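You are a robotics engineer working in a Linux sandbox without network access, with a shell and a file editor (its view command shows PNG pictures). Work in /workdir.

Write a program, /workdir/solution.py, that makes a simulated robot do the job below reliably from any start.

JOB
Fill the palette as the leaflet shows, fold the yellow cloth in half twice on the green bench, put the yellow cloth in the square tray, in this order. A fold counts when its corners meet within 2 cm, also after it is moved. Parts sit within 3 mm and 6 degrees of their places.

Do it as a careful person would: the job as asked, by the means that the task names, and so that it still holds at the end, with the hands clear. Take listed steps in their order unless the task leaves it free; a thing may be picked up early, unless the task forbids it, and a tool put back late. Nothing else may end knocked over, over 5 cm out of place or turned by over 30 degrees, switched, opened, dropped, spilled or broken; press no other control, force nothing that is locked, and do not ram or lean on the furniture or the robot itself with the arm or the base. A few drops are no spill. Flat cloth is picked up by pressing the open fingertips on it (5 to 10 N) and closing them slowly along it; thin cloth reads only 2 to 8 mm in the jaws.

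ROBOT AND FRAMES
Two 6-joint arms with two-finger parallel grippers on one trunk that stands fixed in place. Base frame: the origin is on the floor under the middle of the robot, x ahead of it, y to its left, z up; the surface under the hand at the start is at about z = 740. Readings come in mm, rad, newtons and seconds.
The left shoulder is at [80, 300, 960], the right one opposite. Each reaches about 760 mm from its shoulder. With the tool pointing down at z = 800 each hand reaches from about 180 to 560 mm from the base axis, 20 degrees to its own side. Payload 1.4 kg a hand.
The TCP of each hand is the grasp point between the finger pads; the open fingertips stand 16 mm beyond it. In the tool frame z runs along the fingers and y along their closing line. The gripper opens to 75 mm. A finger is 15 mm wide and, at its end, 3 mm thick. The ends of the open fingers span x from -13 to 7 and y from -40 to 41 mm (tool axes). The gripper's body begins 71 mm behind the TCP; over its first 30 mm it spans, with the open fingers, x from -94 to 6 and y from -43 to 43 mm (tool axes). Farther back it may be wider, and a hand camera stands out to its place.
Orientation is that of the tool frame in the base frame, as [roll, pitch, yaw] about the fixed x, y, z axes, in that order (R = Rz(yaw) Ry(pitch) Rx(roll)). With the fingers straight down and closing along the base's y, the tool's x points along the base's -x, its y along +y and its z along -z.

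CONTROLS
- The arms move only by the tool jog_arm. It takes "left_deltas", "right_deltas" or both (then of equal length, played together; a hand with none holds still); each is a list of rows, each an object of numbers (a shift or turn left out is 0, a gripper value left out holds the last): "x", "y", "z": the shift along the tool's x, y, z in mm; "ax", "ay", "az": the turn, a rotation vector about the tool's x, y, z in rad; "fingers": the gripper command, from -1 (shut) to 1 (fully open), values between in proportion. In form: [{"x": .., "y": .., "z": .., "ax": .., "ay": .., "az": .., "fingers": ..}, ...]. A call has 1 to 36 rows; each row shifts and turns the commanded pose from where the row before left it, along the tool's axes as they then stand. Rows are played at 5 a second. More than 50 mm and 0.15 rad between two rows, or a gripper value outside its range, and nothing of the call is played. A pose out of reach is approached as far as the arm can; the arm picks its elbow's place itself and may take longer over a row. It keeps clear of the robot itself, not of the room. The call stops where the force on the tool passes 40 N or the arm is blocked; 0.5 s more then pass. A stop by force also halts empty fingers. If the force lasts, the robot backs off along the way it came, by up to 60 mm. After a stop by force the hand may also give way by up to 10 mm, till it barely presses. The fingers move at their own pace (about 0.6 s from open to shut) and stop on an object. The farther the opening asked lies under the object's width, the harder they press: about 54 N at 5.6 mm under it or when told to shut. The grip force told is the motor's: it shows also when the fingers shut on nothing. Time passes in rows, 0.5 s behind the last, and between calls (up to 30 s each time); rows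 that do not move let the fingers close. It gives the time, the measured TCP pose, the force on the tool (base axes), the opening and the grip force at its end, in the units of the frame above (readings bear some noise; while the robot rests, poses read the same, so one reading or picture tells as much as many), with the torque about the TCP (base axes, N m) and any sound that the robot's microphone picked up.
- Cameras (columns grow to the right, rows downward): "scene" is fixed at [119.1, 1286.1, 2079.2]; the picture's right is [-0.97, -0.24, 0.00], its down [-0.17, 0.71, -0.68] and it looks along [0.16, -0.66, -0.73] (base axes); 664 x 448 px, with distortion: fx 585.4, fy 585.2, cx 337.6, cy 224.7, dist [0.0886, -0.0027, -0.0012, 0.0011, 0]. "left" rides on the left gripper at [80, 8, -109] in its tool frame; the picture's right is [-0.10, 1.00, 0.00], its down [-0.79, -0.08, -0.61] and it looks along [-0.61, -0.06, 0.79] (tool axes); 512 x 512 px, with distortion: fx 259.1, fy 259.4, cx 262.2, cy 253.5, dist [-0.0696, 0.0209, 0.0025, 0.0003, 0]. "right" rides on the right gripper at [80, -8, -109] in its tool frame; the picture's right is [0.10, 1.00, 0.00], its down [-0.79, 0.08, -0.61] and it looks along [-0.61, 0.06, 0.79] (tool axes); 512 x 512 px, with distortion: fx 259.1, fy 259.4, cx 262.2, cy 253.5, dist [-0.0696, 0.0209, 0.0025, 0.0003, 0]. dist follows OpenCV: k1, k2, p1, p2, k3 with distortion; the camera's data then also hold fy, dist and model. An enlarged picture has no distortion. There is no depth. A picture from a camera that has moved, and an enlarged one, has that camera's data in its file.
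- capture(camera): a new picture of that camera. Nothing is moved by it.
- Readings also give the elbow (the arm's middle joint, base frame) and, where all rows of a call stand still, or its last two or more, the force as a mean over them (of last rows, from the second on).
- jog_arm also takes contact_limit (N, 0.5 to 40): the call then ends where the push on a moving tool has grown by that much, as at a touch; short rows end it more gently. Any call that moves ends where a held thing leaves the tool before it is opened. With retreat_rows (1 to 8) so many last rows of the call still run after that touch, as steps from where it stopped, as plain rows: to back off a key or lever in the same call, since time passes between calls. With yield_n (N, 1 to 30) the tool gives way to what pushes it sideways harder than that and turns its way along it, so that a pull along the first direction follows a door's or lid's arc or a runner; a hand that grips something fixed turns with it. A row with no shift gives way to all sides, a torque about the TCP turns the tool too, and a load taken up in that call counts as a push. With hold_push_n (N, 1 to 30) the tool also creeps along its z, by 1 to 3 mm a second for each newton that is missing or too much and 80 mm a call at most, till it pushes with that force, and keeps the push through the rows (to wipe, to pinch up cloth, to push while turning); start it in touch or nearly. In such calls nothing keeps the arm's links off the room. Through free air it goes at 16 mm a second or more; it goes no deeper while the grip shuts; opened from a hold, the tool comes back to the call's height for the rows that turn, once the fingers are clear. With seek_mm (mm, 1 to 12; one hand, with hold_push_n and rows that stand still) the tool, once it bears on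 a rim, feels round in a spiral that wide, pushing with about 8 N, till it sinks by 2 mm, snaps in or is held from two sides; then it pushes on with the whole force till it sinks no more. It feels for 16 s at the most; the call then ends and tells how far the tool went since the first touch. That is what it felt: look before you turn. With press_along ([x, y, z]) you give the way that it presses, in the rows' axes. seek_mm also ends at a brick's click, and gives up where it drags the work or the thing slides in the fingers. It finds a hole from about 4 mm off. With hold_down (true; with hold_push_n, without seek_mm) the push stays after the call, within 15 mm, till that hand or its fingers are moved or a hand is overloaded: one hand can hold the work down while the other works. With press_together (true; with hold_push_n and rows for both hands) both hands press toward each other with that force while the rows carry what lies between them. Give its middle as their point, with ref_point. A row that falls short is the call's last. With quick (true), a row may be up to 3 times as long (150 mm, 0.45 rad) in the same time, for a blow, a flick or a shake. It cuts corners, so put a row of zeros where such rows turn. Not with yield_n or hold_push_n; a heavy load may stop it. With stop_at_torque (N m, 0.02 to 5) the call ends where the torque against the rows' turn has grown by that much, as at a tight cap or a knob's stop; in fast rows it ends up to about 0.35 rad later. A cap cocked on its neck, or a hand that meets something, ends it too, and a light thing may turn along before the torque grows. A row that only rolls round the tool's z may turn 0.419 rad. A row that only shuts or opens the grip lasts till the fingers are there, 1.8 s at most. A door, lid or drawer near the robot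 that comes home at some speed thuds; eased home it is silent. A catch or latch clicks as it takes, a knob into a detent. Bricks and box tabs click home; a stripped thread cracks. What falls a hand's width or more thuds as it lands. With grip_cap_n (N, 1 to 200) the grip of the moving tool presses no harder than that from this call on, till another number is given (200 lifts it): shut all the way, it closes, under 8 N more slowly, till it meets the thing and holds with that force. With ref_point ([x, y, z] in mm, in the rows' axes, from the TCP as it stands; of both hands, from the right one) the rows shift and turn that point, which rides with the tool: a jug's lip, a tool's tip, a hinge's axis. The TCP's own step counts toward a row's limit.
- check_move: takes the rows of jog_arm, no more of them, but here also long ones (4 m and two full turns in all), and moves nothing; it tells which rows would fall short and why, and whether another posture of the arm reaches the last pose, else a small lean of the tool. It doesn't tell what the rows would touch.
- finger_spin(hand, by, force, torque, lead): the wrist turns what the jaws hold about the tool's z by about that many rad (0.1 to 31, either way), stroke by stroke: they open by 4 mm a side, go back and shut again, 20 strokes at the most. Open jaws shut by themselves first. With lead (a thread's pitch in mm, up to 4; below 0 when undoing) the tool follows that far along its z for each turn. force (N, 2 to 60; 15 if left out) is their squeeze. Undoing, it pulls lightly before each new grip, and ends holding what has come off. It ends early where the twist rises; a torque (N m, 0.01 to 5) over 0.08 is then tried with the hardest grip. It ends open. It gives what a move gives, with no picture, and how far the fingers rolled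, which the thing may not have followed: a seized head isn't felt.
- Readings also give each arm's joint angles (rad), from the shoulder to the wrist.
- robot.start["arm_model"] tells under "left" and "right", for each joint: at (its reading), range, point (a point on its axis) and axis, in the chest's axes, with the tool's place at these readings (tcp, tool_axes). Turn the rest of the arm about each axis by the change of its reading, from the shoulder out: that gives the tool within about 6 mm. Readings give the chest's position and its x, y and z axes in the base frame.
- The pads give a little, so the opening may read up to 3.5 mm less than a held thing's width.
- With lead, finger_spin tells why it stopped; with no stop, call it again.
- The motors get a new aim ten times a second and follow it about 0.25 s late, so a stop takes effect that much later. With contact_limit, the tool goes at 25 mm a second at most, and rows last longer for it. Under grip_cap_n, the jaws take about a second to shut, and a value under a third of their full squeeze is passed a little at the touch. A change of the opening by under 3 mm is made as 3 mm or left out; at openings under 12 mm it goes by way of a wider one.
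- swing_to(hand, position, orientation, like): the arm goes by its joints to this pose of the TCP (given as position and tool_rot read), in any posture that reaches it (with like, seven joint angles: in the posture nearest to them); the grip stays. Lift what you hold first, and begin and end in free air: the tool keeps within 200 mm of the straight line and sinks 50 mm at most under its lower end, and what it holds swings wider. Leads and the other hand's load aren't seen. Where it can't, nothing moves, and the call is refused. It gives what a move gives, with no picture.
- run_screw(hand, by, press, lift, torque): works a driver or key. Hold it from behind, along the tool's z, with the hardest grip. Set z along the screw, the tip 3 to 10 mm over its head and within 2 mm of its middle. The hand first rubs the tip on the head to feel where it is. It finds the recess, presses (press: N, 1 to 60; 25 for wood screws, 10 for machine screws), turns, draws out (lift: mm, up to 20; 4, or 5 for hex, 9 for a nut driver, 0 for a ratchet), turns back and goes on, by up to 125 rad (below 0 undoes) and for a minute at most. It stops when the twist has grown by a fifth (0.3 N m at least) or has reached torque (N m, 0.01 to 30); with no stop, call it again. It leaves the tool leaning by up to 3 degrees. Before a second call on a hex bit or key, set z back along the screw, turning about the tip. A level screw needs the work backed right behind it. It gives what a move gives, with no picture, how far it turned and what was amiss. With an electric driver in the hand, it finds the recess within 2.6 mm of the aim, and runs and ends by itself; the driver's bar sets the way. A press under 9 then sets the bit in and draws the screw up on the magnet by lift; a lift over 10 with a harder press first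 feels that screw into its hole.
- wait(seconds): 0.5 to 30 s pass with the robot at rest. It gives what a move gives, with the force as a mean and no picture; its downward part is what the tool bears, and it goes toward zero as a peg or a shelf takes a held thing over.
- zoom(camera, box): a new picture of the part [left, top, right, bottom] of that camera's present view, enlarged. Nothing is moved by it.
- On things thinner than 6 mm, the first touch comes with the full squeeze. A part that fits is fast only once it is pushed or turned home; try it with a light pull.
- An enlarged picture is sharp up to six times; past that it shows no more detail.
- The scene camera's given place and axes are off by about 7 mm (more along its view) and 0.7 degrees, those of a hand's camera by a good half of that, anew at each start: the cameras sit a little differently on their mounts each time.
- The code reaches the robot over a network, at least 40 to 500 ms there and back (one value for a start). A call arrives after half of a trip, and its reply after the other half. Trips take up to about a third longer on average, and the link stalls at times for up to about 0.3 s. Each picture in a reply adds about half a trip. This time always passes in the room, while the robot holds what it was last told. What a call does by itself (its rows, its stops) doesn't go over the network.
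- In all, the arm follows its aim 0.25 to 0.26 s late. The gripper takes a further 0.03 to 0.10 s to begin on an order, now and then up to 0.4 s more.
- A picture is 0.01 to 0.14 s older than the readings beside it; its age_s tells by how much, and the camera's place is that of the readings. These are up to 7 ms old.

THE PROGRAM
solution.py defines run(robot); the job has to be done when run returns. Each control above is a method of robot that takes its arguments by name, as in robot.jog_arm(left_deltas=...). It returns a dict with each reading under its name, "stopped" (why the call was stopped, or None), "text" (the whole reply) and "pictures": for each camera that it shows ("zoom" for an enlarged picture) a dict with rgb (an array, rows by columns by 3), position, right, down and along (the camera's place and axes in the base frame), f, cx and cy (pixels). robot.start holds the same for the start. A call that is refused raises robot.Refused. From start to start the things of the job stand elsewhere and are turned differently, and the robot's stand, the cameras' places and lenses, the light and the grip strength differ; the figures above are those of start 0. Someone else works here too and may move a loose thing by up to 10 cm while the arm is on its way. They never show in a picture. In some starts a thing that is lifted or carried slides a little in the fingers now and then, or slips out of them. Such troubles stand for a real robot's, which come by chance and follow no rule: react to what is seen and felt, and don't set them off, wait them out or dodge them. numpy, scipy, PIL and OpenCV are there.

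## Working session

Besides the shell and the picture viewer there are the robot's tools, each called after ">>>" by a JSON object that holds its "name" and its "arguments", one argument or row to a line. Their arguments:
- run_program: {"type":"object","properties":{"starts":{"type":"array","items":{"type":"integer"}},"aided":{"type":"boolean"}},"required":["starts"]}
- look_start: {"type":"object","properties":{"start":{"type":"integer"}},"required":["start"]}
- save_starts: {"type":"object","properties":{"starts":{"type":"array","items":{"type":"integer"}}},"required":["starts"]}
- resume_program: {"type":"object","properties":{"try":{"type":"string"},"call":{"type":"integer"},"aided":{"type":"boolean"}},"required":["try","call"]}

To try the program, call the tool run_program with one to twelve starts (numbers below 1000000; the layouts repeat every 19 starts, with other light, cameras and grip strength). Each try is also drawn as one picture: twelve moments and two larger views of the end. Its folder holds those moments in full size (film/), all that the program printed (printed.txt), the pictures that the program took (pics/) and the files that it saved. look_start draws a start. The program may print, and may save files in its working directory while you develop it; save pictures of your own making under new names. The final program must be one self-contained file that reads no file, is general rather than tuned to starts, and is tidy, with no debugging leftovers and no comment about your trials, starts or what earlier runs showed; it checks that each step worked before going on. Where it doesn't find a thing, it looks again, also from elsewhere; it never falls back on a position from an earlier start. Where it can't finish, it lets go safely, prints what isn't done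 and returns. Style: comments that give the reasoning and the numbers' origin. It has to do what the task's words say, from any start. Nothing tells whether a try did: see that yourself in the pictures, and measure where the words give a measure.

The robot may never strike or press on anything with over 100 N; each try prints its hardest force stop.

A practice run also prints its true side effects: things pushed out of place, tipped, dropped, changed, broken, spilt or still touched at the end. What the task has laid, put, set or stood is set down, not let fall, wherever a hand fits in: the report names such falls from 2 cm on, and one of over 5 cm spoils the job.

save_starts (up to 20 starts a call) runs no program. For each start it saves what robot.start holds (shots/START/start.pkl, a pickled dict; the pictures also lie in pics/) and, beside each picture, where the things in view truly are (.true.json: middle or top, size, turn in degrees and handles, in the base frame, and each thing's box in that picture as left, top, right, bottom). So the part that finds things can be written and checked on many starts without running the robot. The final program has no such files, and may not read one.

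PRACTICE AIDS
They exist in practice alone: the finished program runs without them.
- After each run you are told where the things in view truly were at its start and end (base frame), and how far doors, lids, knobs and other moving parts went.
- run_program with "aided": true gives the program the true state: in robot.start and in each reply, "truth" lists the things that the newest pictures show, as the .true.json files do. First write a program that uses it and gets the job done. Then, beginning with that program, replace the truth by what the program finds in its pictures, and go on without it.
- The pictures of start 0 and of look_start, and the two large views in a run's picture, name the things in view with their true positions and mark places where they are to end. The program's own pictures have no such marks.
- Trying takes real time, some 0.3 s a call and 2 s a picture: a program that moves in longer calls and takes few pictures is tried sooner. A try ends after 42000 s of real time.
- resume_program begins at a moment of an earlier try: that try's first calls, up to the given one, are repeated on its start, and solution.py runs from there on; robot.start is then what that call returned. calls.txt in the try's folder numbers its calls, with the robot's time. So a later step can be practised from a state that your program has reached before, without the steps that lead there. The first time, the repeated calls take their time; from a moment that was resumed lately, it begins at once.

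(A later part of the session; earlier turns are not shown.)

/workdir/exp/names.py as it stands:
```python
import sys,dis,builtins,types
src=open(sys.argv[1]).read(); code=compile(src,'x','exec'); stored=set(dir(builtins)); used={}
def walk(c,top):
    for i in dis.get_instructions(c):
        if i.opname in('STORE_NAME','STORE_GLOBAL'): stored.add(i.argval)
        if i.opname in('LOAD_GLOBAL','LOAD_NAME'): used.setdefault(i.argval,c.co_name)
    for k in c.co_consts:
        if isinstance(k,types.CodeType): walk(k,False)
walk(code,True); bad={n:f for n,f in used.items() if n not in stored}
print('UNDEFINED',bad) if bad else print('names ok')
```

```bash
cd /workdir && cat src/35_bench.py src/50_tray.py src/60_clothsee.py
```

```text
# ------------------------------------------------------------------ the bench

# Under white light the bench has a hue of 85 to 110 degrees and a saturation near 0.18; board
# and tray have 30 to 35 and 0.4 to 0.55, the cloth 37 to 50 (60 in a glare) and 0.6 or more.
TIPS = np.array([1.0, 0.0, 16.0])  # the middle of the fingertips' ends, in tool axes


def hue_and_saturation(colour):
    hsv = cv2.cvtColor(np.asarray(colour, np.float32).reshape(-1, 1, 3), cv2.COLOR_RGB2HSV).reshape(np.shape(colour))
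    return hsv[..., 0], hsv[..., 1]


def materials(view):
    """Masks of the bench's green, of wood and of the cloth's yellow."""
    hue, saturation = hue_and_saturation(blur(view.colour, 0.7))
    clear = view.clear_of_hand()
    green = (hue > 62) & (hue < 135) & (saturation > 0.085) & (saturation < 0.32)
    yellow = (hue < 64) & (saturation > np.interp(hue, [33, 38, 50], [1.0, 0.55, 0.38]))
    wood = (hue > 27) & (hue < 42) & (saturation > 0.25) & (saturation < 0.66) & ~yellow
    return green & clear, wood & clear, yellow & clear


def depth_inside(mask, cell):
    """How far (mm) each cell of a mask lies from its edge."""
    return cv2.distanceTransform(mask.astype(np.uint8), cv2.DIST_L2, cv2.DIST_MASK_PRECISE) * cell


def largest_part(mask):
    labels, count = ndimage.label(mask)
    return labels == np.bincount(labels.ravel(), minlength=2)[1:].argmax() + 1


def on_tips(point, R):
    """The TCP pose that puts the fingertips at a point."""
    return pose(point - R @ TIPS, R)


def tips_of(T):
    return apply(T, TIPS)


class Bench:
    """Maps of the bench, from pictures that both hands take from high above it."""

    grid = Grid((100, -600), (860, 760), 3.0)

    def __init__(self, views, palette):
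        self.views, grid = views, self.grid
        votes = np.zeros((5,) + grid.shape)
        for view in views:
            green, wood, yellow = materials(view)
            # At half a pan's height, a cell is free air if bench or board shows behind it.
            for index, (mask, height) in enumerate([(green, 0), (wood, 9), (yellow, 5), (green | wood, 14), (view.clear_of_hand(), 14)]):
                votes[index] += view.from_above(mask, grid, BENCH + height)
        green, self.wood, yellow, free = votes[:4] > 0.5 * np.maximum(votes[4], 1)
        self.bare = ndimage.binary_opening(votes[0] > 0.5, iterations=2)
        self.cloth = largest_part(ndimage.binary_opening(yellow, iterations=2))
        self.to_cloth = depth_inside(~self.cloth, grid.cell)
        points = grid.points(PALETTE_TOP)
        local = apply(inverse(palette), points)
        self.palette = within(local[..., 0], local[..., 1], np.add(PALETTE_HALF, 4))
        x, y = points[..., 0], points[..., 1]
        self.near = np.percentile(np.where(green, x, np.inf).min(1)[green.any(1)], 30)
        self.right_end = np.percentile(np.where(green, y, np.inf).min(0)[green.any(0)], 30)
        # All else that stands there is either large, as the leaflet and the shelves are, or may be a pan.
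        standing = ~free & ~self.palette & (self.to_cloth > 6)
        solid = depth_inside(depth_inside(~standing, grid.cell) < 7, grid.cell) > 40
        self.large = depth_inside(~solid, grid.cell) < 36
        self.small = standing & ~self.large & (x > self.near)
        self.far = ndimage.minimum_filter1d(np.where(self.large & (x > 450), x, x.max()).min(1), 11)

    def has_room(self, points):
        """Whether points are clear of what stands at the back; the leaflet leans back by 0.73 mm a mm."""
        far = np.interp(points[:, 1], self.grid.low[1] + np.arange(len(self.far)) * self.grid.cell, self.far)
        return np.all(points[:, 0] < far + 0.6 * (points[:, 2] - BENCH))

    def allows(self, arm, T, floor=BENCH + 30, margin=0.05, opening=JAW):
        """Whether the arm reaches T, with the hand's body above `floor` and all of the hand in free room."""
        body = apply(T, hand_points(opening)[4:])
        return body[:, 2].min() > floor and hand_is_clear(arm, T, BENCH - 25, margin, opening) and self.has_room(body)


def survey(rig, palette):
    """Looks over the whole bench with both hands, near to far, and parks them."""
    views = []
    rig.move_both({arm: [above(arm)] for arm in rig.arms}, opening=JAW)
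    for x, z, lean in ((250, 1020, 0.0), (380, 1000, 0.15), (460, 1020, 0.42)):
        rig.move_both({arm: [pose([x, y, z], hand_down(0, lean))] for arm, y in zip(rig.arms, (330, -180))})
        views += [rig.look(arm) for arm in rig.arms]
    rig.move(rig.right, parked(rig.right))
    return Bench(views, palette)


def above(arm, height=BENCH + 130, T=None):
    """A pose, or the present one, raised till the fingertips are at a height; far out it also draws back."""
    low = arm.goal if T is None else T
    T = shifted(low, UP * max(0, height - tips_of(low)[2]))
    while arm.slack(T) < 0.02 and norm(T[:2, 3] - arm.base[:2]) > 300:
        T = shifted(T, -5 * level(heading(T[:3, 3] - arm.base)))
    return T if arm.slack(T) >= 0 else arm.within_reach(low)


def draw_back(rig):
    """Raises both hands, and takes those that are near the middle out toward their own sides."""
    rig.move_both({arm: [above(arm, BENCH + 100)] for arm in rig.arms})
    rig.move_both({arm: [above(arm, BENCH + 130, shifted(arm.goal, [0, arm.side * max(0, 200 - arm.side * arm.goal[1, 3]), 0]))] for arm in rig.arms})


def hover(rig, bench, arm, point, distance, turn=0.0):
    """Brings a hand's camera to look at a point from as steeply above as it gets; tells whether it could."""
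    outward = heading(point - arm.base)
    for lean in np.arange(0, 0.9, 0.08):
        for yaw in (turn, turn + 0.9, turn - 0.9, 1.7, -1.7):
            T = camera_on(arm, hand_down(outward + yaw, lean, outward), point, distance, (0, -0.55))
            if tips_of(T)[2] > BENCH + 70 and bench.allows(arm, T, BENCH + 90, 0.08):
                rig.move(arm, above(arm, min(tips_of(T)[2], BENCH + 100)), T)
                return True
    return False


def leaning(arm, tips, yaw, margin=0.08):
    """The fingertips at a point, the hand turned to `yaw` and leant outward no more than the reach needs."""
    for lean in np.arange(0, 1.5, 0.05):
        T = on_tips(tips, hand_down(yaw, lean, heading(tips - arm.base)))
        if arm.slack(T) > margin:
            return T
    raise Disturbed("a point is out of reach")


def yaw_of(T):
    return heading(np.cross(T[:3, 1], UP))


def stances(bench, arm, tips, across):
    """The poses with the fingertips on a point and the jaws closing along a heading, each with its cost."""
    for yaw in (across - np.pi / 2, across + np.pi / 2):
        for lean in np.arange(-0.49, 0.71, 0.07):
            T = on_tips(tips, hand_down(yaw, lean))
            if bench.allows(arm, T, BENCH + 25, 0.07) and arm.slack(shifted(T, UP * 35)) > 0.02:
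                yield abs(lean) + 0.2 * abs(arm.joints(T)[5]), T


def stance(bench, arm, tips, across):
    return min(stances(bench, arm, tips, across), key=lambda each: each[0], default=(0, None))[1]


def eased(arm, T):
    """A stance, leant about its closing line till the arm has room to press and to lift there."""
    for lean in sorted(np.arange(-6, 7) * 0.05, key=abs):
        leant = on_tips(tips_of(T), T[:3, :3] @ rot_y(lean))
        if min(arm.slack(shifted(leant, UP * up)) for up in (-5, 25)) > 0.04:
            return leant
    raise Disturbed("a point is out of reach")


def pitched(T, way, angle):
    """A pose turned about its fingertips, so that the hand leans toward a level direction."""
    return on_tips(tips_of(T), rot(np.cross(UP, way) * angle) @ T[:3, :3])


def tilt_for(step, opening):
    """The tilt at which one fingertip stands `step` mm lower than the other; by 0.17 rad the cloth is caught."""
    return min(np.arctan2(step, opening + 3), 0.17)


def pinch(rig, arm, T, opening, force, way=None, step=0.0):
    """Presses the open fingertips on cloth from close above, and shuts them slowly along it.

    A level hand takes only the top layer. To take all layers at a rim that is `step` mm thick, the
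    outer finger is kept that much lower, on the bench, and ploughs `way` toward the inner one.
    """
    way = level(heading(T[:3, 1])) if way is None else way
    T = pitched(T, -way, tilt_for(step, opening))
    rig.move(arm, shifted(T, UP * 10), step=20, opening=opening)
    rig.settle({arm: shifted(T, UP * 10)}, 1.5, 3)
    rig.play({arm: [shifted(T, -UP * 2)]}, step=6)
    down, forward, axis = np.array([-UP, way * (step > 0), np.cross(way, UP)]) @ T[:3, :3]

    def press(widths, turns):
        rows = [row(forward * go / 2, axis * turn, width) for width, turn, go in zip(widths, turns, -np.diff(widths, prepend=widths[0]))]
        return rig.send({arm: rows}, hold_push_n=force, press_along=down.tolist(), ref_point=TIPS.tolist())

    press([opening] * 7, [0] * 7)  # the soft joints take two seconds to build up the push, and tilt the hand as they do
    for _ in range(3):
        widths = [opening, *np.linspace(opening, 0, int(opening / 4) + 1), 0]  # the jaws mangle steps under 3 mm
        tilt = np.arcsin(arm.pose[2, 1] * np.sign(arm.pose[:3, 1] @ way))
        stopped = press(widths, np.diff([tilt] + [tilt_for(step, width) for width in widths]))
        # The robot takes a ridge that shifts in the jaws for a thing that it has lost, and stops.
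        if "left the tool" not in (stopped or ""):
            break
        opening = arm.width
    arm.opening, arm.aim = 0, arm.read


def draw_cloth_aside(rig, bench, height):
    """Takes the cloth where it is widest, and draws it to a bare place away from the pans."""
    grid, points = bench.grid, bench.grid.points(BENCH)
    middle = points[np.unravel_index(depth_inside(bench.cloth, grid.cell).argmax(), grid.shape)]
    taken = depth_inside(bench.bare | (bench.to_cloth < 12), grid.cell) < 12
    # A hidden pan most likely lies under the cloth's side that is toward the palette.
    cost = 2.0 * taken + (bench.to_cloth < 35) * np.clip(0.3 + (points[..., 1] - middle[1]) / 100, 0, 1.5)
    moves = []
    for by in (length * level(angle) for length in (70, 100, 130) for angle in np.arange(0, 2 * np.pi, 0.25)):
        for arm in rig.arms:
            if norm((middle + by - arm.base)[:2]) < 540 and 270 < (middle + by)[0] < 510:
                moves.append((grid.sample(cost, points[bench.cloth] + by).mean() + norm(middle - arm.base) / 5000, arm, by))
    _, arm, by = min(moves, key=lambda move: move[0], default=(0, None, None))
    T = arm and stance(bench, arm, middle, heading(cv2.PCACompute(points[bench.cloth], None)[1][0]) + np.pi / 2)
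    if T is None:
        raise Disturbed("the hand can't get at the cloth")
    note('aside', arm.name, middle, by)
    rig.move(rig.other(arm), above(rig.other(arm)), parked(rig.other(arm)))
    rig.move(arm, above(arm), above(arm, BENCH + 90, T), opening=55)
    pinch(rig, arm, T, 55, 5.0)
    rig.play({arm: [leaning(arm, middle + share * by + UP * z, yaw_of(T)) for share, z in ((0, height), (1, height), (1, 12))]}, step=25)
    rig.fingers([arm], 55)
    rig.move(arm, above(arm), parked(arm))


# ------------------------------------------------------------------ the tray

TRAY_HALF, TRAY_WALL = 110.0, 6.0
TRAY_FLOOR, TRAY_TOP = BENCH + 5, BENCH + 30


def find_tray(views):
    """The tray's pose at the height of its floor, turned by less than 45 degrees."""
    def shape(x, y):
        out = np.maximum(abs(x), abs(y)) - TRAY_HALF
        band, around = (out > -18) & (out < 0), (out >= 0) & (out < 18)
        return band / band.sum() - around / around.sum()

    # Upright walls stand where the pictures show wood both at their foot and at their top.
    grid = Bench.grid
    wood, other = np.zeros((2,) + grid.shape)
    for view in views:
        green, wooden, _ = materials(view)
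        wood += view.from_above(wooden, grid, TRAY_TOP)
        other += np.maximum(view.from_above(green, grid, BENCH), view.from_above(green, grid, TRAY_TOP))
    score, T = match_shape(np.clip(wood, 0, 1) * np.clip(1 - other, 0, 1), grid, shape, 185, np.arange(-45, 45, 1.5) * DEG)
    if score < 0.55:
        raise Disturbed("the tray is nowhere to be seen")
    return shifted(T, UP * TRAY_FLOOR)


def slide_tray(rig, bench, tray, goal):
    """Takes the tray by its right wall, and slides it along the bench to another pose: sideways first, then in or out."""
    arm = rig.right
    wall = at_height(apply(tray, [0, TRAY_WALL / 2 - TRAY_HALF, 0]), TRAY_TOP - 14)
    moves = [T @ inverse(tray) for T in (shifted(goal, [tray[0, 3] - goal[0, 3], 0, 0]), goal)]
    ways = [(cost, T) for cost, T in stances(bench, arm, wall, heading(tray[:3, 1]))
            if all(bench.allows(arm, move @ T, BENCH + 25, 0.04) for move in moves)]
    if not ways:
        raise Disturbed("the hand can't get at the tray")
    T = min(ways, key=lambda way: way[0])[1]
    rig.move(arm, above(arm), above(arm, BENCH + 90, T), shifted(T, UP * 30), opening=26)
    rig.settle({arm: shifted(T, UP * 30)}, 2, 2)
    rig.move(arm, T, step=10)
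    rig.fingers([arm], 0)
    held = 2 < arm.width < 10
    if held:
        rig.move(arm, *[move @ T for move in moves], step=15)
    rig.fingers([arm], 22)
    rig.move(arm, shifted(arm.pose, UP * 30), above(arm), step=25)
    if not held:
        raise Disturbed("the jaws didn't close on the tray")


# ------------------------------------------------------------------ seeing the cloth

SIDE = 308.0           # of the square cloth, measured on pictures of it spread out
CLOTH_TOP = BENCH + 1.5


class Tip:
    """A point of the cloth's outline in one picture, as it would lie if it were flat on the bench."""

    def __init__(self, view, one, other):
        """`one` and `other` are the outline's points on its two sides, from the tip outward."""
        lines = []
        for side in (one[3:], other[3:]):
            middle = side.mean(0)
            along = np.linalg.svd(side - middle)[2][0]
            lines.append((middle, along * np.sign(along @ (side[-1] - side[0]))))
        (a, self.first), (b, self.second) = lines
        meet = a + self.first * np.linalg.lstsq(np.column_stack([self.first, -self.second]), b - a, rcond=None)[0][0]
        self.blunt = norm(meet - one[0])
        self.bent = max(np.std(np.cross(side - middle, along)[:, 2]) for side, (middle, along) in zip((one[3:], other[3:]), lines))
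        self.point = meet if self.blunt < 3 else one[0]
        self.inward = unit(self.first + self.second)
        self.angle = np.arccos(np.clip(self.first @ self.second, -1, 1))
        self.view = view
        # A real corner that lies flat is square, straight to 0.25 mm and sharp to 1.5 mm; the end of a fold is rounder.
        self.doubt = (abs(self.angle - np.pi / 2) / (35 * DEG) + max(0, self.bent - 0.25) / 0.5 + max(0, self.blunt - 1.5) / 1.5)


def tips_in(view, reach=22):
    """The pointed parts of the cloth's outline, each judged by `reach` mm on both sides."""
    yellow = cv2.morphologyEx(materials(view)[2].astype(np.uint8), cv2.MORPH_OPEN, np.ones((2, 2), np.uint8))
    clear = cv2.erode(view.clear_of_hand().astype(np.uint8), np.ones((5, 5), np.uint8), borderValue=0)
    tips = []
    for contour in cv2.findContours(yellow, cv2.RETR_EXTERNAL, cv2.CHAIN_APPROX_NONE)[0]:
        if cv2.contourArea(contour) < 1000:
            continue
        pixels = ndimage.gaussian_filter1d(contour[:, 0].astype(float), 1.0, axis=0, mode="wrap")
        points = view.on_plane(pixels, CLOTH_TOP)
        run = np.r_[0, np.cumsum(norm(np.diff(points, axis=0)))]
        steps = np.arange(0, run[-1], 1.0)
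        free = np.interp(steps, run, sample(clear, pixels)) > 0.99
        points = np.column_stack([np.interp(steps, run, column) for column in points.T])
        sense = np.sign(np.cross(points, np.roll(points, -1, axis=0))[:, 2].sum())
        turn = 0
        for span in (reach // 3, reach):
            back, ahead = points - np.roll(points, span, axis=0), np.roll(points, -span, axis=0) - points
            turn = turn + sense * np.arctan2(np.cross(back, ahead)[:, 2], (back * ahead).sum(1)) / 2
        peaks = (turn == ndimage.maximum_filter1d(turn, reach, mode="wrap")) & (turn > 45 * DEG)
        for index in np.flatnonzero(peaks & ndimage.minimum_filter1d(free, reach + 1, mode="wrap")):
            sides = [(index + way * np.arange(reach)) % len(points) for way in (-1, 1)]
            tips.append(Tip(view, *(points[side[free[side]]] for side in sides)))
    return tips


def crossing(sightings):
    """Where the rays (view, point on the bench) meet, and by how much they miss that place."""
    across = [np.eye(3) - np.outer(ray, ray) for ray in (unit(point - view.pose[:3, 3]) for view, point in sightings)]
    points = [point for _, point in sightings]
    lowest = 0.003 * np.outer(UP, UP)  # a lone ray ends on the bench
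    meet = np.linalg.solve(sum(across) + lowest, sum(A @ point for A, point in zip(across, points)) + lowest @ points[0])
    return meet, max(norm(A @ (meet - point)) for A, point in zip(across, points))


class Corner:
    """Where the rays to some tips meet, and how doubtful it is that a real corner lies flat there."""

    def __init__(self, tips):
        self.point, self.miss = crossing([(tip.view, tip.point) for tip in tips])
        self.height = self.point[2] - CLOTH_TOP
        self.inward = unit(sum(tip.inward for tip in tips))
        lone = len({tip.view.arm for tip in tips}) == 1
        self.doubt = np.median([tip.doubt for tip in tips]) + max(0, self.height - 6) / 15 + 0.7 * lone
        self.point[2] = BENCH


class End:
    """A place to take the cloth by: a `flat` corner, or else something pointed. Its merit tells how likely a corner is in it."""

    def __init__(self, point, inward, merit, flat=False, height=0.0):
        self.point, self.inward, self.merit, self.flat, self.height = point, inward, merit, flat, max(height, 0)


class Cloth:
    """The cloth as pictures from several places show it."""

    grid = Grid((100, -600), (800, 600), 2.0)

    def __init__(self, views):
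        grid = self.grid
        yellow, other = np.zeros((2,) + grid.shape)
        for view in views:
            mask = ndimage.binary_fill_holes(materials(view)[2])
            yellow += view.from_above(mask, grid, CLOTH_TOP)
            other += view.from_above(view.clear_of_hand(4) & ~mask, grid, CLOTH_TOP)
        self.mask = ndimage.binary_fill_holes(largest_part(ndimage.binary_opening(yellow > other + 0.4, iterations=2)))
        self.points = grid.points(BENCH)[self.mask]
        self.area = len(self.points) * grid.cell ** 2
        if self.area < 4000:
            raise Disturbed("the cloth is nowhere to be seen")
        self.middle = self.points.mean(0)
        self.whole = (yellow + other)[ndimage.binary_dilation(self.mask, iterations=2)].min() > 0.3
        to_cloth = depth_inside(~self.mask, grid.cell)
        tips = sorted((tip for view in views for tip in tips_in(view) if grid.sample(to_cloth, tip.point[None])[0] < 25), key=lambda tip: tip.doubt)
        self.corners = []
        while tips:
            same = [tips.pop(0)]
            for tip in sorted(tips, key=lambda tip: norm(tip.point - same[0].point)):
                joined = Corner(same + [tip])
                if all(tip.view is not each.view for each in same) and tip.inward @ same[0].inward > 0.6 and joined.miss < 5 and -12 < joined.height < 50:
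                    same.append(tip)
                    tips.remove(tip)
            if all(norm(Corner(same).point - corner.point) > 12 for corner in self.corners):
                self.corners.append(Corner(same))

    def frame(self):
        """The corners of the smallest rectangle round the cloth: near right, far right, far left, near left."""
        box = np.array([at_height(xy, BENCH) for xy in cv2.boxPoints(cv2.minAreaRect(self.points[:, :2].astype(np.float32)))])
        return np.array(sorted(box, key=lambda corner: heading(corner - box.mean(0))))

    def lies_as(self, length, width):
        """Whether the outline fills a rectangle of about that size; the round of a fold adds some millimetres."""
        frame = self.frame()
        sides = np.sort(norm(frame[:2] - frame[1:3]))
        return np.abs(sides - [width + 5, length + 5]).max() < 25 and self.area > 0.8 * sides.prod()

    def corner_near(self, point, within):
        return min((corner for corner in self.corners if norm(corner.point - point) < within), key=lambda corner: corner.doubt, default=None)

    def ends(self):
        """Flat corners, the narrow lobes that the corners of a heap roll up into, and what else is pointed."""
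        grid, places, ends = self.grid, self.grid.points(BENCH), []
        # A disc of 30 mm radius that is moved about in the outline gets within 13 mm of a square corner.
        core = depth_inside(self.mask, grid.cell) > 30
        beyond = (depth_inside(~core, grid.cell) - 30) * self.mask
        labels, count = ndimage.label(beyond > 4)
        for cell in ndimage.maximum_position(beyond, labels, range(1, count + 1)):
            if beyond[cell] > 15 and core.any():
                point = places[cell]
                last = places[(labels == labels[cell]) & (beyond > beyond[cell] - 15)].mean(0)
                inward = unit(min(places[core], key=lambda place: norm(place - last)) - last)
                ends.append(End(last + inward * ((point - last) @ inward), inward, min(beyond[cell], 45) / 30))
        for corner in self.corners:
            wedge = corner.point + 55 * np.array([level(heading(corner.inward) + turn) for turn in (-0.5, 0, 0.5)])
            flat = corner.doubt < 2 and grid.sample(self.mask, wedge).min() > 0.5
            merit = np.interp(corner.doubt, [0.6, 2, 6], [1.5, 0.6, 0.2]) if flat else np.interp(corner.doubt, [2, 6], [0.5, 0.2])
            rivals = [end for end in ends if norm(end.point - corner.point) < 35]
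            if all(end.merit < merit for end in rivals):
                ends = [end for end in ends if end not in rivals] + [End(corner.point, corner.inward, merit, flat, corner.height)]
        return ends


def see_cloth(rig, middle):
    """Both hands look down on the cloth, on its near part and on its far part."""
    draw_back(rig)
    for _ in range(3):
        views = []
        for x in np.clip(middle[0] + np.array([-105, 10]), [255, 300], [400, 470]):
            places = {arm: np.array([x, np.clip(middle[1], -130, 130) + arm.side * 150, 1000]) for arm in rig.arms}
            rig.move_both({arm: [leaning(arm, place, 0.0)] for arm, place in places.items()}, opening=JAW)
            views += [rig.look(arm, middle, 470) for arm in rig.arms]
        cloth = Cloth(views)
        if cloth.whole and norm(cloth.middle - middle) < 110:
            break
        middle = cloth.middle
    return cloth


def yellow_near(view, point, reach):
    """The places level with a point, and within a reach of it, at which a picture shows the nearest piece of cloth."""
    grid, z = Grid(point - reach, point + reach, 0.6), max(point[2], CLOTH_TOP)
    places = grid.points(z)
    distance = norm(places - point)
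    yellow = ndimage.binary_opening(view.from_above(materials(view)[2], grid, z) > 0.5, iterations=2) & (distance < reach)
    labels, _ = ndimage.label(yellow)
    return places[yellow & (labels == labels.flat[np.where(yellow, distance, np.inf).argmin()])]


def outermost(view, point, outward, reach, band=np.inf):
    """The cloth's last point along a direction, near a point and within a band about the line through it; or None."""
    places = yellow_near(view, point, reach)
    places = places[abs((places - point) @ np.cross(UP, outward)) < band]
    if len(places) < 50:
        return None
    along = places @ outward
    last = places[along > along.max() - 0.7].mean(0)
    return last if norm(last - point) < reach - 4 else None
```

```bash
cd /workdir && cat exp/e20.py exp/dev.py exp/cl.py mk.sh exp/t5.py
```

```text
ORDER=[0,2,6,9,10,13,14,19,21,28,4,7]; N=ORDER.index(START) if START in ORDER else int(os.environ.get('N',0))
DEV_H=[24,32,40][N%3]; DEV_W=[30,44][N//3%2]; DEV_TAUT=(57,76)
DEV_ORDER=[1,-1][N%2]; DEV_ALONG=[32,45][N//2%2]; DEV_BITE=40; DEV_H2=[24,32][N//4%2]; DEV_SHORT=DEV_H2/8+1; DEV_W2=[24,36,36,24][N%4]
def DEV_HEM(corners):
    C=own(); H=C[np.argsort(C[:,2])[:2]]
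    note('   hem',[(t,t-min(H,key=lambda p:norm(p-t))) for t in corners.values()],'log',len(LOG)-2)
def dev_clear(F):
    "carries pans that lie in the cloth's place onto the palette"
    rig=F.rig; a=rig.left; k=0
    for n,t in list(TRUTH.items()):
        if 'paint' not in n or t['centre'][1]>F.place[1]+SIDE/2+32 or F.bench.grid.sample(F.bench.to_cloth,np.array([t['centre']]))[0]<1 or t['centre'][1]>F.palette[1,3]-112 and t['centre'][1]>F.place[1]+SIDE/2+20: continue
        p=np.array(t['centre'],float); T=stance(F.bench,a,at_height(p,max(744,t['foot_top_z'][1]-12)),t['yaw']*DEG)
        if T is None: continue
        rig.move(a,above(a,BENCH+70),above(a,BENCH+70,T),shifted(T,UP*25),opening=42); rig.play({a:[T]},step=15); rig.fingers([a],0)
        rig.play({a:[above(a,BENCH+70),leaning(a,apply(F.palette,[-60+45*(k%3),25-50*(k//3),0])*[1,1,0]+UP*(BENCH+70),0),leaning(a,apply(F.palette,[-60+45*(k%3),25-50*(k//3),0])*[1,1,0]+UP*(BENCH+24),0)]}); rig.fingers([a],45); k+=1
    rig.move(a,above(a)); note('cleared',k)
def stack(): 
    C=own(); return at_height(C.mean(0),BENCH)
def views(F,arm,p):
    rig=F.rig
    for yaw,lean in ((0.3,0.0),(-1.3,0.35)):
        T=camera_on(arm,hand_down(yaw,lean),p,190,(0,-0.35)); T=above(arm,BENCH+60,T)
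        if F.bench.allows(arm,T,BENCH+40,0.04): rig.move(arm,T,opening=JAW); rig.look(arm,p,150)
def pat_ridge(F,tips):
    "open fingers press on the near edge's ridge at four places"
    rig=F.rig; line=tips[0]-tips[1]; mid=at_height((tips[0]+tips[1])/2,BENCH); yaw=heading(line)-np.pi/2
    T={a:leaning(a,mid+unit(at_height(line,0))*a.side*98,yaw) for a in rig.arms}
    rig.move_both({a:[above(a,BENCH+60),shifted(T[a],UP*55),shifted(T[a],UP*28)] for a in T},opening=70)
    rig.play({a:[shifted(T[a],UP*(1 if a is rig.left else -2))] for a in T},step=10,loaded=True); report('  patting')
    rig.play({a:[shifted(T[a],UP*50)] for a in T},step=20)
def gather(F,low,way):
    rig=F.rig; a=rig.left; far=np.cross(way,UP); C=own(); reach=(C-low)@way
    opening=float(np.clip(reach.max()-reach.min()+30,36,60)); rim=at_height(low,BENCH)+way*reach.max()+far*(max((C-low)@far)+18)
    T=eased(a,on_tips(rim-way*(opening/2-BEYOND),hand_down(heading(way)-np.pi/2)))
    rig.move(a,above(a,BENCH+70),above(a,BENCH+70,T),above(a,BENCH+35,T),opening=opening)
    pinch(rig,a,T,opening,PRESS,-way,4*LAYER); report('  gathered'); note('   w',a.width,'opening',opening,'slid',tips_of(a.pose)-tips_of(T))
    F.let_go([a],28)
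def spread_and_fold(F,mid):
    rig=F.rig
    for rnd in range(5):
        TAG[0]='round%d'%rnd
        try:
            see(F,mid); near=F.near_edge(); note('NEAR',near is not None)
            for k,(holds,way) in enumerate([(near,-1)]*bool(near)+F.pairs()[:8]):
                grips=F.grips_for(holds)
                if grips: break
            note('PAIR',k,way,[(bool(h.end.flat),round(float(h.end.merit),1),int(norm(own()-h.end.point).argmin()),round(norm(own()-h.end.point).min())) for h in holds.values()])
            F.take(grips,holds); mid=F.place
            clean=way<0 and all(h.end.flat and a.width<ONE_LAYER for a,h in holds.items())
            half=F.hang(F.hem if clean else F.place[0]-100*way)
            if clean and half>120:
                TAG[0]='fold1'
                if F.fold_once(half): return rnd
            F.lay_out(half,way)
        except Disturbed as e:
            note('TROUBLE',e,[(f.name,f.lineno) for f in traceback.extract_tb(e.__traceback__)][1:]); F.put_down(); mid=F.cloth.middle
def main(rig,pal):
    LIMIT[:]=[rig.robot.time+520,3,time.time()-T0+3400]; F=Folder(rig,pal); L,R=rig.arms
    TAG[0]='room'; F.make_room(); mid=F.bench.grid.points(BENCH)[F.bench.cloth].mean(0); dev_clear(F)
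    rnd=spread_and_fold(F,mid)
    if rnd is None: print('not flat'); return
    tips=[tips_of(a.pose) for a in rig.arms]; D0=report('DROPPED'); rig.look(R,at_height(tips[1],BENCH),200)
    C=own(); C=C[np.argsort(C[:,1])]; ridge=max(abs(C[0,0]-C[1,0]),abs(C[2,0]-C[3,0]))
    if N%3==0 or ridge>11: pat_ridge(F,tips)
    c=see(F,at_height([F.hem+80,F.place[1]],BENCH)); D=report('FOLD1'); print('rounds',rnd,'H',DEV_H,DEV_W,'fold1',np.round(D0[:2]),np.round(D[:2]),'call',rig.robot.calls,round(time.time()-T0))
    if D[1]>60: return
    f=c.frame(); way=unit(f[2]+f[3]-f[0]-f[1])
    TAG[0]='fold2'; low=F.fold_again(); TAG[0]='stack'; rig.move(R,above(R),parked(R)); views(F,L,low)
    D=report('FOLD2'); print('fold2',DEV_ORDER,DEV_ALONG,DEV_H2,DEV_W2,np.round(D),'call',rig.robot.calls,round(time.time()-T0))
    if D[-1]<60:
        TAG[0]='gather'; gather(F,low,way); views(F,L,low); print('gather',np.round(report('GATHER')))
    TAG[0]='square'; c=see(F,low+[75,-75,0]); note('  square',c.lies_as(SIDE/2,SIDE/2))
    if D[-1]>80: return
    TAG[0]='tray'; F.put_in_tray()
    rig.move(R,above(R)); hover(rig,F.bench,R,F.tray[:3,3],330); rig.look(R,F.tray[:3,3],300); print('tray',np.round(report('TRAY')),'call',rig.robot.calls)


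# ---- dev helpers
import pickle,time,os,traceback
np.set_printoptions(precision=1,suppress=True,linewidth=200)
LOG=[]; TAG=['']; TRUTH={}; LIMIT=[900,3,3000]; TROUBLES=[0]; T0=time.time()
class Spy:
    def __init__(s,robot): s.r=robot; s.start=robot.start; s.Refused=robot.Refused; s.time=robot.start.get('time',0); s.note(robot.start); s.last=robot.start
    def note(s,r):
        for t in r.get('truth') or []:
            if 'centre' in t: TRUTH[t['name']]=t
        s.time=r.get('time',s.time); s.last=r
        if 'time' in r: s.reading=r
    def __getattr__(s,n):
        f=getattr(s.r,n)
        def g(**k):
            s.calls=s.__dict__.get('calls',0)+1
            if s.time-s.start.get('time',0)>LIMIT[0] or time.time()-T0>LIMIT[2]: raise KeyboardInterrupt('watchdog time')
            if TROUBLES[0]>LIMIT[1]: raise KeyboardInterrupt('watchdog troubles')
            r=f(**k); s.note(r)
            if 'time' in r and 'yellow cloth' in TRUTH: print(s.calls,TAG[0],r['time'],r['left_position'],r['right_position'],r['left_gripper_width'],r['right_gripper_width'],r['left_ft_force'][2],r['right_ft_force'][2],TRUTH['yellow cloth']['own_corners'],file=open('trace.txt','a'))
            odd=[x for x in r if len(x)>22 and 'joint' not in x and 'times' not in x]
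            if odd or r.get('stopped'): note('  call',s.calls,n,r.get('stopped'),[(x,r[x]) for x in odd])
            return r
        return g
_look=Rig.look
def look(self,arm,*a):
    v=_look(self,arm,*a)
    LOG.append(dict(cam=arm.name,tag=TAG[0],pic=dict(rgb=v.rgb,f=v.focal[0],fy=v.focal[1],cx=v.centre[0],cy=v.centre[1],dist=v.dist),read=v.read,width=v.width,errors=arm.errors.copy(),given=arm.given_mount,wb=arm.white_balance,
        truth={k:dict(t) for k,t in TRUTH.items()},time=self.robot.time,call=self.robot.__dict__.get('calls',0),poses={a.name:a.pose for a in self.arms},widths={a.name:a.width for a in self.arms}))
    v.index=len(LOG)-1
    return v
Rig.look=look
def save(**k): pickle.dump(LOG,open('log.pkl','wb')); pickle.dump(k,open('state.pkl','wb'))
def true_pose(name):
    t=TRUTH[name]; return pose(t['centre'],rot_z(t['yaw']*DEG))
START=int(os.path.basename(os.getcwd()).split('start')[-1].split('_')[0]) if 'start' in os.path.basename(os.getcwd()) else -1
def setup(robot,fresh=False):
    "rig with the calibration cached for this start"
    robot=Spy(robot); f=f'/workdir/cal/{START}.pkl'
    if os.path.exists(f) and not fresh:
        c=pickle.load(open(f,'rb'))
        if 'left' not in robot.start.get('pictures',{}) or 'right' not in robot.start['pictures']:
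            robot.start=dict(robot.wait(seconds=.5)); robot.start['pictures']={n:dict(p,rgb=np.zeros((512,512,3),'u1')) for n,p in c['pics'].items()}
        rig=Rig(robot)
        for a in rig.arms: a.given_mount=c[a.name]['given']; a.set_errors(c[a.name]['errors']); a.white_balance=c[a.name]['wb']
        return rig,c['pal']
    rig=Rig(robot); TAG[0]='cal'; pal=calibrate(rig)
    pics={n:{k:v for k,v in robot.start['pictures'][n].items() if k!='rgb'} for n in ('left','right')}
    c={a.name:dict(given=a.given_mount,errors=a.errors,wb=a.white_balance) for a in rig.arms}|dict(pal=pal,pics=pics)
    pickle.dump(c,open('cal.pkl','wb'))
    try: pickle.dump(c,open(f,'wb'))
    except Exception as e: print('cannot cache',e)
    return rig,pal
def scene(rig,box=None,tag=None):
    p=(rig.robot.capture(camera='scene')['pictures']['scene'] if box is None else rig.robot.zoom(camera='scene',box=box)['pictures']['zoom'])
    LOG.append(dict(cam='scene',tag=tag or TAG[0],pic=p,truth={k:dict(t) for k,t in TRUTH.items()},time=rig.robot.time,call=rig.robot.calls))
def scene_at(rig,p,size=500,tag=None):
    c=rig.robot.start['pictures'].get('scene') or pickle.load(open(f'/workdir/shots/{START}/start.pkl','rb'))['pictures']['scene']
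    q=apply(inverse(camera_pose(c)),p); u=q[:2]/q[2]*c['f']+[c['cx'],c['cy']]; h=size/2/q[2]*c['f']
    u=np.clip(u,h,[664-h,448-h]); scene(rig,[int(u[0]-h),int(u[1]-h),int(u[0]+h),int(u[1]+h)],tag)
def own(): return np.array(TRUTH['yellow cloth']['own_corners'])
def run(robot):
    t0=time.time(); rig=None
    try:
        rig,pal=setup(robot); main(rig,pal)
    except (Exception,KeyboardInterrupt) as e:
        tb=traceback.extract_tb(e.__traceback__); print('EXC',repr(e)[:150],[(f.name,f.lineno) for f in tb][1:])
    finally:
        save(**STATE); print('real',round(time.time()-t0),rig and rig.robot.time)
STATE={}
def note(*a):
    TROUBLES[0]+=str(a[0]).startswith('TROUBLE'); print(*a,file=open('notes.txt','a'))
def pan_errs(pans):
    o=[]
    for p in pans:
        tn=min([k for k in TRUTH if 'paint' in k],key=lambda k:norm(p.middle-TRUTH[k]['centre'])); u=TRUTH[tn]
        o.append(f"{p.hue}/{tn.split()[0]} {p.middle-u['centre']} {np.arccos(p.pose[2,2])/DEG:.0f}/{u['tilt']} {p.shade:.2f}")
    return o
def report(tag):
    C=own(); t=TRUTH['yellow cloth']; D=sorted(norm(C[i]-C[j]) for i in range(4) for j in range(i))
    note(tag,C.astype(int).tolist(),'d',np.round(D).astype(int),t['lies_open'],t['top_z'])
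    return D
def DEV_PANS(points):
    return np.any([norm(points[...,:2]-t['centre'][:2])<18 for k,t in TRUTH.items() if 'paint' in k],axis=0)
def see(F,mid):
    F.cloth=c=see_cloth(F.rig,mid); f=c.frame(); report('SEEN')
    note('  area %.2f'%(c.area/SIDE**2),c.whole,norm(f-np.roll(f,1,0)),'call',F.rig.robot.calls,'log',len(LOG),'t',F.rig.robot.time)
    for k in c.corners: note('    ',k.point[:2],'h %.0f doubt %.1f true %.0f'%(k.height,k.doubt,norm(own()[:,:2]-k.point[:2]).min()))
    return c
import json
RNG=np.random.default_rng(START+1000*int(os.path.basename(os.getcwd())[:3]) if START>=0 else 0)
def DEV_PINCH(layers,corner):
    o,w=[[(-6,42),(8,32),(8,44)],[(-10,46),(8,40)],None,[(-12,62),(8,50)]][layers-1][RNG.integers(3 if layers==1 else 2)]
    return o,w,float(RNG.choice([5,9]))
def DEV_TRIAL(arm,corner,point,inward,**k):
    C=own(); s=np.sign(arm.pose[:3,1]@inward) or 1; H=apply(inverse(arm.pose),C)*[1,s,1]; H=H[np.argsort(norm(H))][:k['layers']]
    k=dict(k,tag=TAG[0],arm=arm.name[0],x=point[0],y=point[1],doubt=corner.doubt,w1=arm.width,log=len(LOG)-1)
    k={a:(round(float(b),1) if not isinstance(b,str) else b) for a,b in k.items()}; k['held']=H.round().astype(int).tolist()
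    print(json.dumps(k),file=open('trials.txt','a')); note('  pinch',k['arm'],k['outer'],k['open'],k['force'],'w',k['w0'],k['w1'],k['held'])
class TrueCorner:
    def __init__(s,p,mid): s.point=at_height(p,BENCH); s.inward=unit(at_height(mid-p,0)); s.height=0; s.doubt=0
def true_flat():
    C=own(); S=norm(C-np.roll(C,1,0)); m=C.mean(0)
    if S.min()<275 or TRUTH['yellow cloth']['lies_open']<0.92 or C[:,2].max()>756: return None
    C=sorted(C,key=lambda c:heading(c-m))
    return [TrueCorner(c,m) for c in C] if abs(heading(C[1]-C[0]))<0.3 else None
#!/bin/sh
# dev build: sources + dev helpers + experiment
cd /workdir; cat src/[1-8]*.py exp/dev.py exp/cl.py "$@" > solution.py; python3 exp/names.py solution.py
"kinematic dry run of plan v4 with hand-to-hand clearance: t5.py RUN:START[:y[:turn]] ..."
import sys,os,re; sys.path.insert(0,'/workdir/exp'); from fake import *
from scipy.spatial import cKDTree
import itertools
def surf(P,n=7):
    P=np.array(P,float); out=[]
    from scipy.spatial import ConvexHull
    for t in ConvexHull(P).simplices:
        a,b,c=P[t]; m=int(max(np.linalg.norm(a-b),np.linalg.norm(a-c),np.linalg.norm(c-b))/n)+2
        out+=[a+(b-a)*i/m+(c-a)*j/m for i in range(m+1) for j in range(m+1-i)]
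    return np.unique(np.round(np.array(out)/4)*4,axis=0)
box=lambda x,y,z:list(itertools.product(x,y,z))
for arg in sys.argv[1:]:
    run_,n,*rest=arg.split(':'); n=int(n)
    os.makedirs(f'/tmp/f/099_start{n}',exist_ok=True); os.chdir(f'/tmp/f/099_start{n}'); os.system('rm -f *')
    G={}; exec(compile(open('/workdir/solution.py').read(),'solution.py','exec'),G); globals().update({k:v for k,v in G.items() if k not in('G','n')})
    fk=Fake(n,G); rig,pal=setup(fk); fk.rig=rig; LIMIT[:]=[1e5,100,1e5]; Lf,R=rig.arms
    BODY=np.vstack([surf(box((-94,10),(-43,43),(-68,-101))),surf(box((-95,10),(-52,52),(-101,-170))),surf(box((10,100),(-30,30),(-92,-135))),surf(box((-95,5),(-45,45),(-170,-280)))]); FP=np.vstack([surf(f) for f in FINGER])
    worst={}
    def watch():
        P=[apply(a.true_of(fk.T[a.name]),np.vstack([BODY]+[(FP+[0,fk.w[a.name]/2,0])*[1,s,1] for s in (-1,1)])) for a in rig.arms]
        w=norm(apply(fk.T['left'],-WRIST_TO_TCP)-apply(fk.T['right'],-WRIST_TO_TCP))
        d=cKDTree(P[0]).query(P[1],distance_upper_bound=99)[0].min() if w<400 else 99
        if d<int(os.environ.get('SHOW',0)):
            dd,ii=cKDTree(P[0]).query(P[1]); j=dd.argmin(); print('     ',rig.robot.calls,round(d),[(tips_of(a.true_of(fk.T[a.name])).round(),apply(inverse(a.true_of(fk.T[a.name])),p).round()) for a,p in zip(rig.arms,(P[0][ii[j]],P[1][j]))])
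        for k,v in (('gap',d),('wrist',w),('x',min(p[p[:,2]<850,0].min(initial=999) for p in P))):
            if v<worst.get(k,(1e9,))[0]: worst[k]=(round(min(v,999)),rig.robot.calls)
    fk.watch=watch
    L=pickle.load(open(f'/workdir/runs/{run_}_start{n}/log.pkl','rb'))
    def mk(l):
        a=getattr(rig,l['cam']); r,w=a.read,a.width; a.read=l['read']; a.width=l['width']; v=View(l['pic'],a); a.read,a.width=r,w; return v
    txt=open(f'/workdir/runs/{run_}_start{n}/notes.txt').read(); ns=list(map(int,re.findall(r' log (\d+) t',txt))); TRUTH.update(L[ns[0]-1]['truth'])
    F=Folder(rig,pal); B=Bench([mk(l) for l in L[:6]],pal)
    def attempt(name,f):
        t=fk.t; worst.clear()
        try: f(); print('  ',name,'ok',round(fk.t-t),worst)
        except Exception as e:
            print('  ',name,repr(e),[(x.name,x.lineno) for x in traceback.extract_tb(e.__traceback__)][2:])
    G['survey']=lambda *a:B; st=G['slide_tray']
    def st2(r,b,t,g): fk.shut=6; st(r,b,t,g); fk.shut=2; G['find_tray']=lambda v:g
    G['slide_tray']=st2
    attempt('room',F.make_room); print(n,F.place,F.tray_home[:3,3],F.tray[:3,3],round(F.bench.near),round(B.right_end),B.far[np.searchsorted(B.grid.low[1]+np.arange(len(B.far))*3,[-450,-350,-250,-100,0,100])])
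    if rest: F.place[1]=float(rest[0])
    turn=float(rest[1]) if len(rest)>1 else 0
    F.cloth=Cloth([mk(l) for l in L[ns[0]-4:ns[0]]])
    def true(C): TRUTH['yellow cloth']=dict(TRUTH['yellow cloth'],own_corners=np.array(C).tolist())
    sq=lambda m,hx,hy,a=0:np.array([m+rot_z(a)@[x*hx,y*hy,0] for x,y in ((-1,-1),(1,-1),(1,1),(-1,1))])
    G['outermost']=lambda v,p,*a:p
    if not rest:
        attempt('clear',lambda:dev_clear(F))
        fk.poly=np.array([at_height(p,740) for p in F.cloth.grid.place(max(cv2.findContours(F.cloth.mask.astype('u1'),0,2)[0],key=len)[:,0])])
        holds,way=F.pairs()[0]; g=F.grips_for(holds)
        Hold.moved_by=lambda s,v:np.zeros(3)
        attempt('take',lambda:F.take(g,holds)); attempt('lay',lambda:F.lay_out(F.hang(330),1)); attempt('lay-',lambda:F.lay_out(130,-1))
        fk.poly=sq(F.place-[15,0,0],152,152,.1); true(fk.poly[[3,0,1,2]]+[[0,0,0],[0,0,0],[0,0,9],[0,0,9]])
        def f1():
            F.cloth=see_cloth(rig,F.place); F.cloth.corner_near=lambda p,w:TrueCorner(p,F.place); h=F.near_edge(); F.take(F.grips_for(h),h); print(F.fold_once(F.hang(F.hem)))
        attempt('fold1',f1); attempt('patr',lambda:pat_ridge(F,[tips_of(a.pose) for a in rig.arms]))
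    fk.poly=sq(at_height([F.hem+77+float(os.environ.get('DX',0)),F.place[1]],740),78,154,turn); true(fk.poly[[3,0,0,3]]); fk.shut=4; G['DEV_BOTH']=lambda:True
    os.system('rm -f notes.txt')
    attempt('fold2',lambda:(see(F,F.place-[70,0,0]),F.fold_again()))
    fk.poly=sq(at_height([F.hem+77,F.place[1]+77],740),78,78,turn); fk.shut=8; true(fk.poly[[3,3,3,3]])
    os.system('grep -h PLOUGH notes.txt | cut -c1-70')
    if not rest: attempt('pat',lambda:(rig.move(R,above(R),parked(R)),views(F,Lf,stack()),gather(F,stack(),np.array([0,1.,0]))))
    attempt('tray',lambda:(see(F,F.place+[-70,70,0]),F.put_in_tray()))
    attempt('home',lambda:st(rig,B,F.tray,F.tray_home))
```

```bash
cd /workdir && ./mk.sh exp/e20.py && SHOW=15 python3 exp/t5.py 029:9 2>&1 | tail -50
```

```text
names ok
      114 1 [(array([314., -64., 850.]), array([-48., -36., -32.])), (array([ 418., -111.,  738.]), array([ 100.,   20., -120.]))]
      114 1 [(array([314., -64., 850.]), array([-48., -36., -32.])), (array([ 418., -111.,  738.]), array([ 100.,   20., -120.]))]
      114 1 [(array([314., -64., 850.]), array([-48., -36., -32.])), (array([ 418., -111.,  738.]), array([ 100.,   20., -120.]))]
      114 1 [(array([314., -64., 850.]), array([-48., -36., -32.])), (array([ 418., -111.,  738.]), array([ 100.,   20., -120.]))]
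      114 1 [(array([314., -64., 850.]), array([-48., -36., -32.])), (array([ 418., -111.,  738.]), array([ 100.,   20., -120.]))]
      115 1 [(array([314., -64., 850.]), array([-48., -36., -32.])), (array([ 418., -111.,  738.]), array([ 100.,   20., -120.]))]
      115 1 [(array([314., -64., 850.]), array([-48., -36., -32.])), (array([ 418., -111.,  738.]), array([ 100.,   20., -120.]))]
      115 2 [(array([314., -64., 850.]), array([-48., -36., -32.])), (array([ 418., -109.,  738.]), array([ 100.,   16., -120.]))]
      115 1 [(array([314., -64., 850.]), array([-48., -36., -32.])), (array([ 418., -107.,  738.]), array([ 100.,   16., -120.]))]
      115 1 [(array([314., -64., 850.]), array([-56., -20., -44.])), (array([ 418., -104.,  738.]), array([  96.,   32., -132.]))]
      115 0 [(array([314., -64., 850.]), array([-56., -20., -44.])), (array([ 418., -102.,  738.]), array([  96.,   32., -132.]))]
      115 1 [(array([314., -64., 850.]), array([-56., -20., -44.])), (array([ 418., -100.,  738.]), array([  96.,   32., -132.]))]
      115 1 [(array([314., -64., 850.]), array([-48., -36., -32.])), (array([418., -97., 738.]), array([ 100.,   16., -120.]))]
      115 1 [(array([314., -64., 850.]), array([-48., -36., -32.])), (array([418., -94., 738.]), array([ 100.,   20., -120.]))]
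      115 1 [(array([314., -64., 850.]), array([-52., -40., -40.])), (array([418., -92., 739.]), array([ 100.,   16., -128.]))]
      115 1 [(array([314., -64., 850.]), array([-48., -20., -32.])), (array([418., -90., 739.]), array([ 100.,   32., -116.]))]
      116 1 [(array([314., -64., 850.]), array([-40., -20., -24.])), (array([418., -90., 754.]), array([100.,  28., -92.]))]
      116 1 [(array([314., -64., 850.]), array([-52., -48., -60.])), (array([418., -89., 755.]), array([ 100.,   24., -132.]))]
      116 8 [(array([314., -64., 850.]), array([-40., -36., -28.])), (array([418., -88., 757.]), array([100.,  32., -92.]))]
      120 1 [(array([ 329., -110.,  767.]), array([-40., -44., -80.])), (array([418., -82., 766.]), array([ 88.,  28., -92.]))]
      121 1 [(array([ 329., -110.,  744.]), array([ -88.,  -36., -100.])), (array([418., -82., 766.]), array([  44.,   32., -100.]))]
      122 1 [(array([ 329., -110.,  738.]), array([-96., -44., -84.])), (array([418., -82., 766.]), array([ 32.,  12., -92.]))]
      122 1 [(array([ 329., -110.,  738.]), array([-96., -44., -84.])), (array([418., -82., 766.]), array([ 32.,  12., -92.]))]
      122 1 [(array([ 329., -110.,  738.]), array([-96., -44., -84.])), (array([418., -82., 766.]), array([ 32.,  12., -92.]))]
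      122 1 [(array([ 329., -110.,  738.]), array([-96., -44., -84.])), (array([418., -82., 766.]), array([ 32.,  12., -92.]))]
      122 1 [(array([ 329., -110.,  738.]), array([-96., -44., -84.])), (array([418., -82., 766.]), array([ 32.,  12., -92.]))]
      122 1 [(array([ 329., -110.,  738.]), array([-96., -44., -84.])), (array([418., -82., 766.]), array([ 32.,  12., -92.]))]
      123 1 [(array([ 329., -110.,  738.]), array([-96., -44., -84.])), (array([418., -82., 766.]), array([ 32.,  12., -92.]))]
      123 1 [(array([ 329., -110.,  738.]), array([-96., -44., -84.])), (array([418., -82., 766.]), array([ 32.,  12., -92.]))]
      123 1 [(array([ 329., -108.,  738.]), array([-96., -36., -92.])), (array([418., -82., 766.]), array([ 32.,  24., -92.]))]
      123 1 [(array([ 329., -106.,  738.]), array([-96., -44., -88.])), (array([418., -82., 766.]), array([ 32.,  16., -92.]))]
      123 1 [(array([ 329., -104.,  738.]), array([-96., -44., -88.])), (array([418., -82., 766.]), array([ 32.,  16., -92.]))]
      123 1 [(array([ 329., -102.,  738.]), array([ -36.,  -52., -108.])), (array([418., -82., 766.]), array([ 96.,  20., -92.]))]
      123 1 [(array([ 329., -100.,  738.]), array([-96., -44., -92.])), (array([418., -82., 766.]), array([ 32.,  20., -92.]))]
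      123 1 [(array([329., -97., 738.]), array([-96., -44., -92.])), (array([418., -82., 766.]), array([ 32.,  20., -92.]))]
      123 1 [(array([329., -95., 738.]), array([ -44.,  -52., -108.])), (array([418., -82., 766.]), array([ 88.,  16., -92.]))]
      123 0 [(array([329., -92., 738.]), array([ -56.,  -52., -136.])), (array([418., -82., 766.]), array([  84.,   32., -116.]))]
      123 1 [(array([329., -90., 739.]), array([ -36.,  -52., -124.])), (array([418., -82., 766.]), array([ 100.,   24., -100.]))]
      123 1 [(array([329., -88., 739.]), array([ -96.,  -48., -120.])), (array([418., -82., 766.]), array([  40.,   32., -112.]))]
      124 1 [(array([329., -88., 754.]), array([-76., -44., -92.])), (array([418., -82., 766.]), array([ 52.,  28., -92.]))]
      124 2 [(array([329., -88., 755.]), array([ -48.,  -52., -100.])), (array([418., -82., 766.]), array([ 80.,  32., -92.]))]
      124 10 [(array([329., -88., 755.]), array([ -48.,  -52., -100.])), (array([418., -82., 766.]), array([ 76.,  32., -92.]))]
      124 9 [(array([329., -87., 756.]), array([-96., -40., -68.])), (array([418., -82., 766.]), array([  8.,  36., -68.]))]
      124 7 [(array([329., -87., 757.]), array([-96., -44., -68.])), (array([418., -82., 766.]), array([  8.,  40., -68.]))]
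      124 8 [(array([329., -87., 758.]), array([-96., -44., -68.])), (array([418., -82., 766.]), array([  8.,  44., -68.]))]
      124 14 [(array([329., -86., 759.]), array([-96., -44., -68.])), (array([418., -82., 766.]), array([  8.,  44., -68.]))]
   fold2 ok 56 {'gap': (0, 109), 'wrist': (187, 123), 'x': (211, 123)}
   pat ok 29 {'wrist': (364, 139), 'x': (203, 151), 'gap': (99, 139)}
   tray ok 35 {'gap': (99, 153), 'wrist': (322, 159), 'x': (263, 170)}
   home ok 10 {'gap': (99, 177), 'wrist': (926, 182), 'x': (340, 180)}
```

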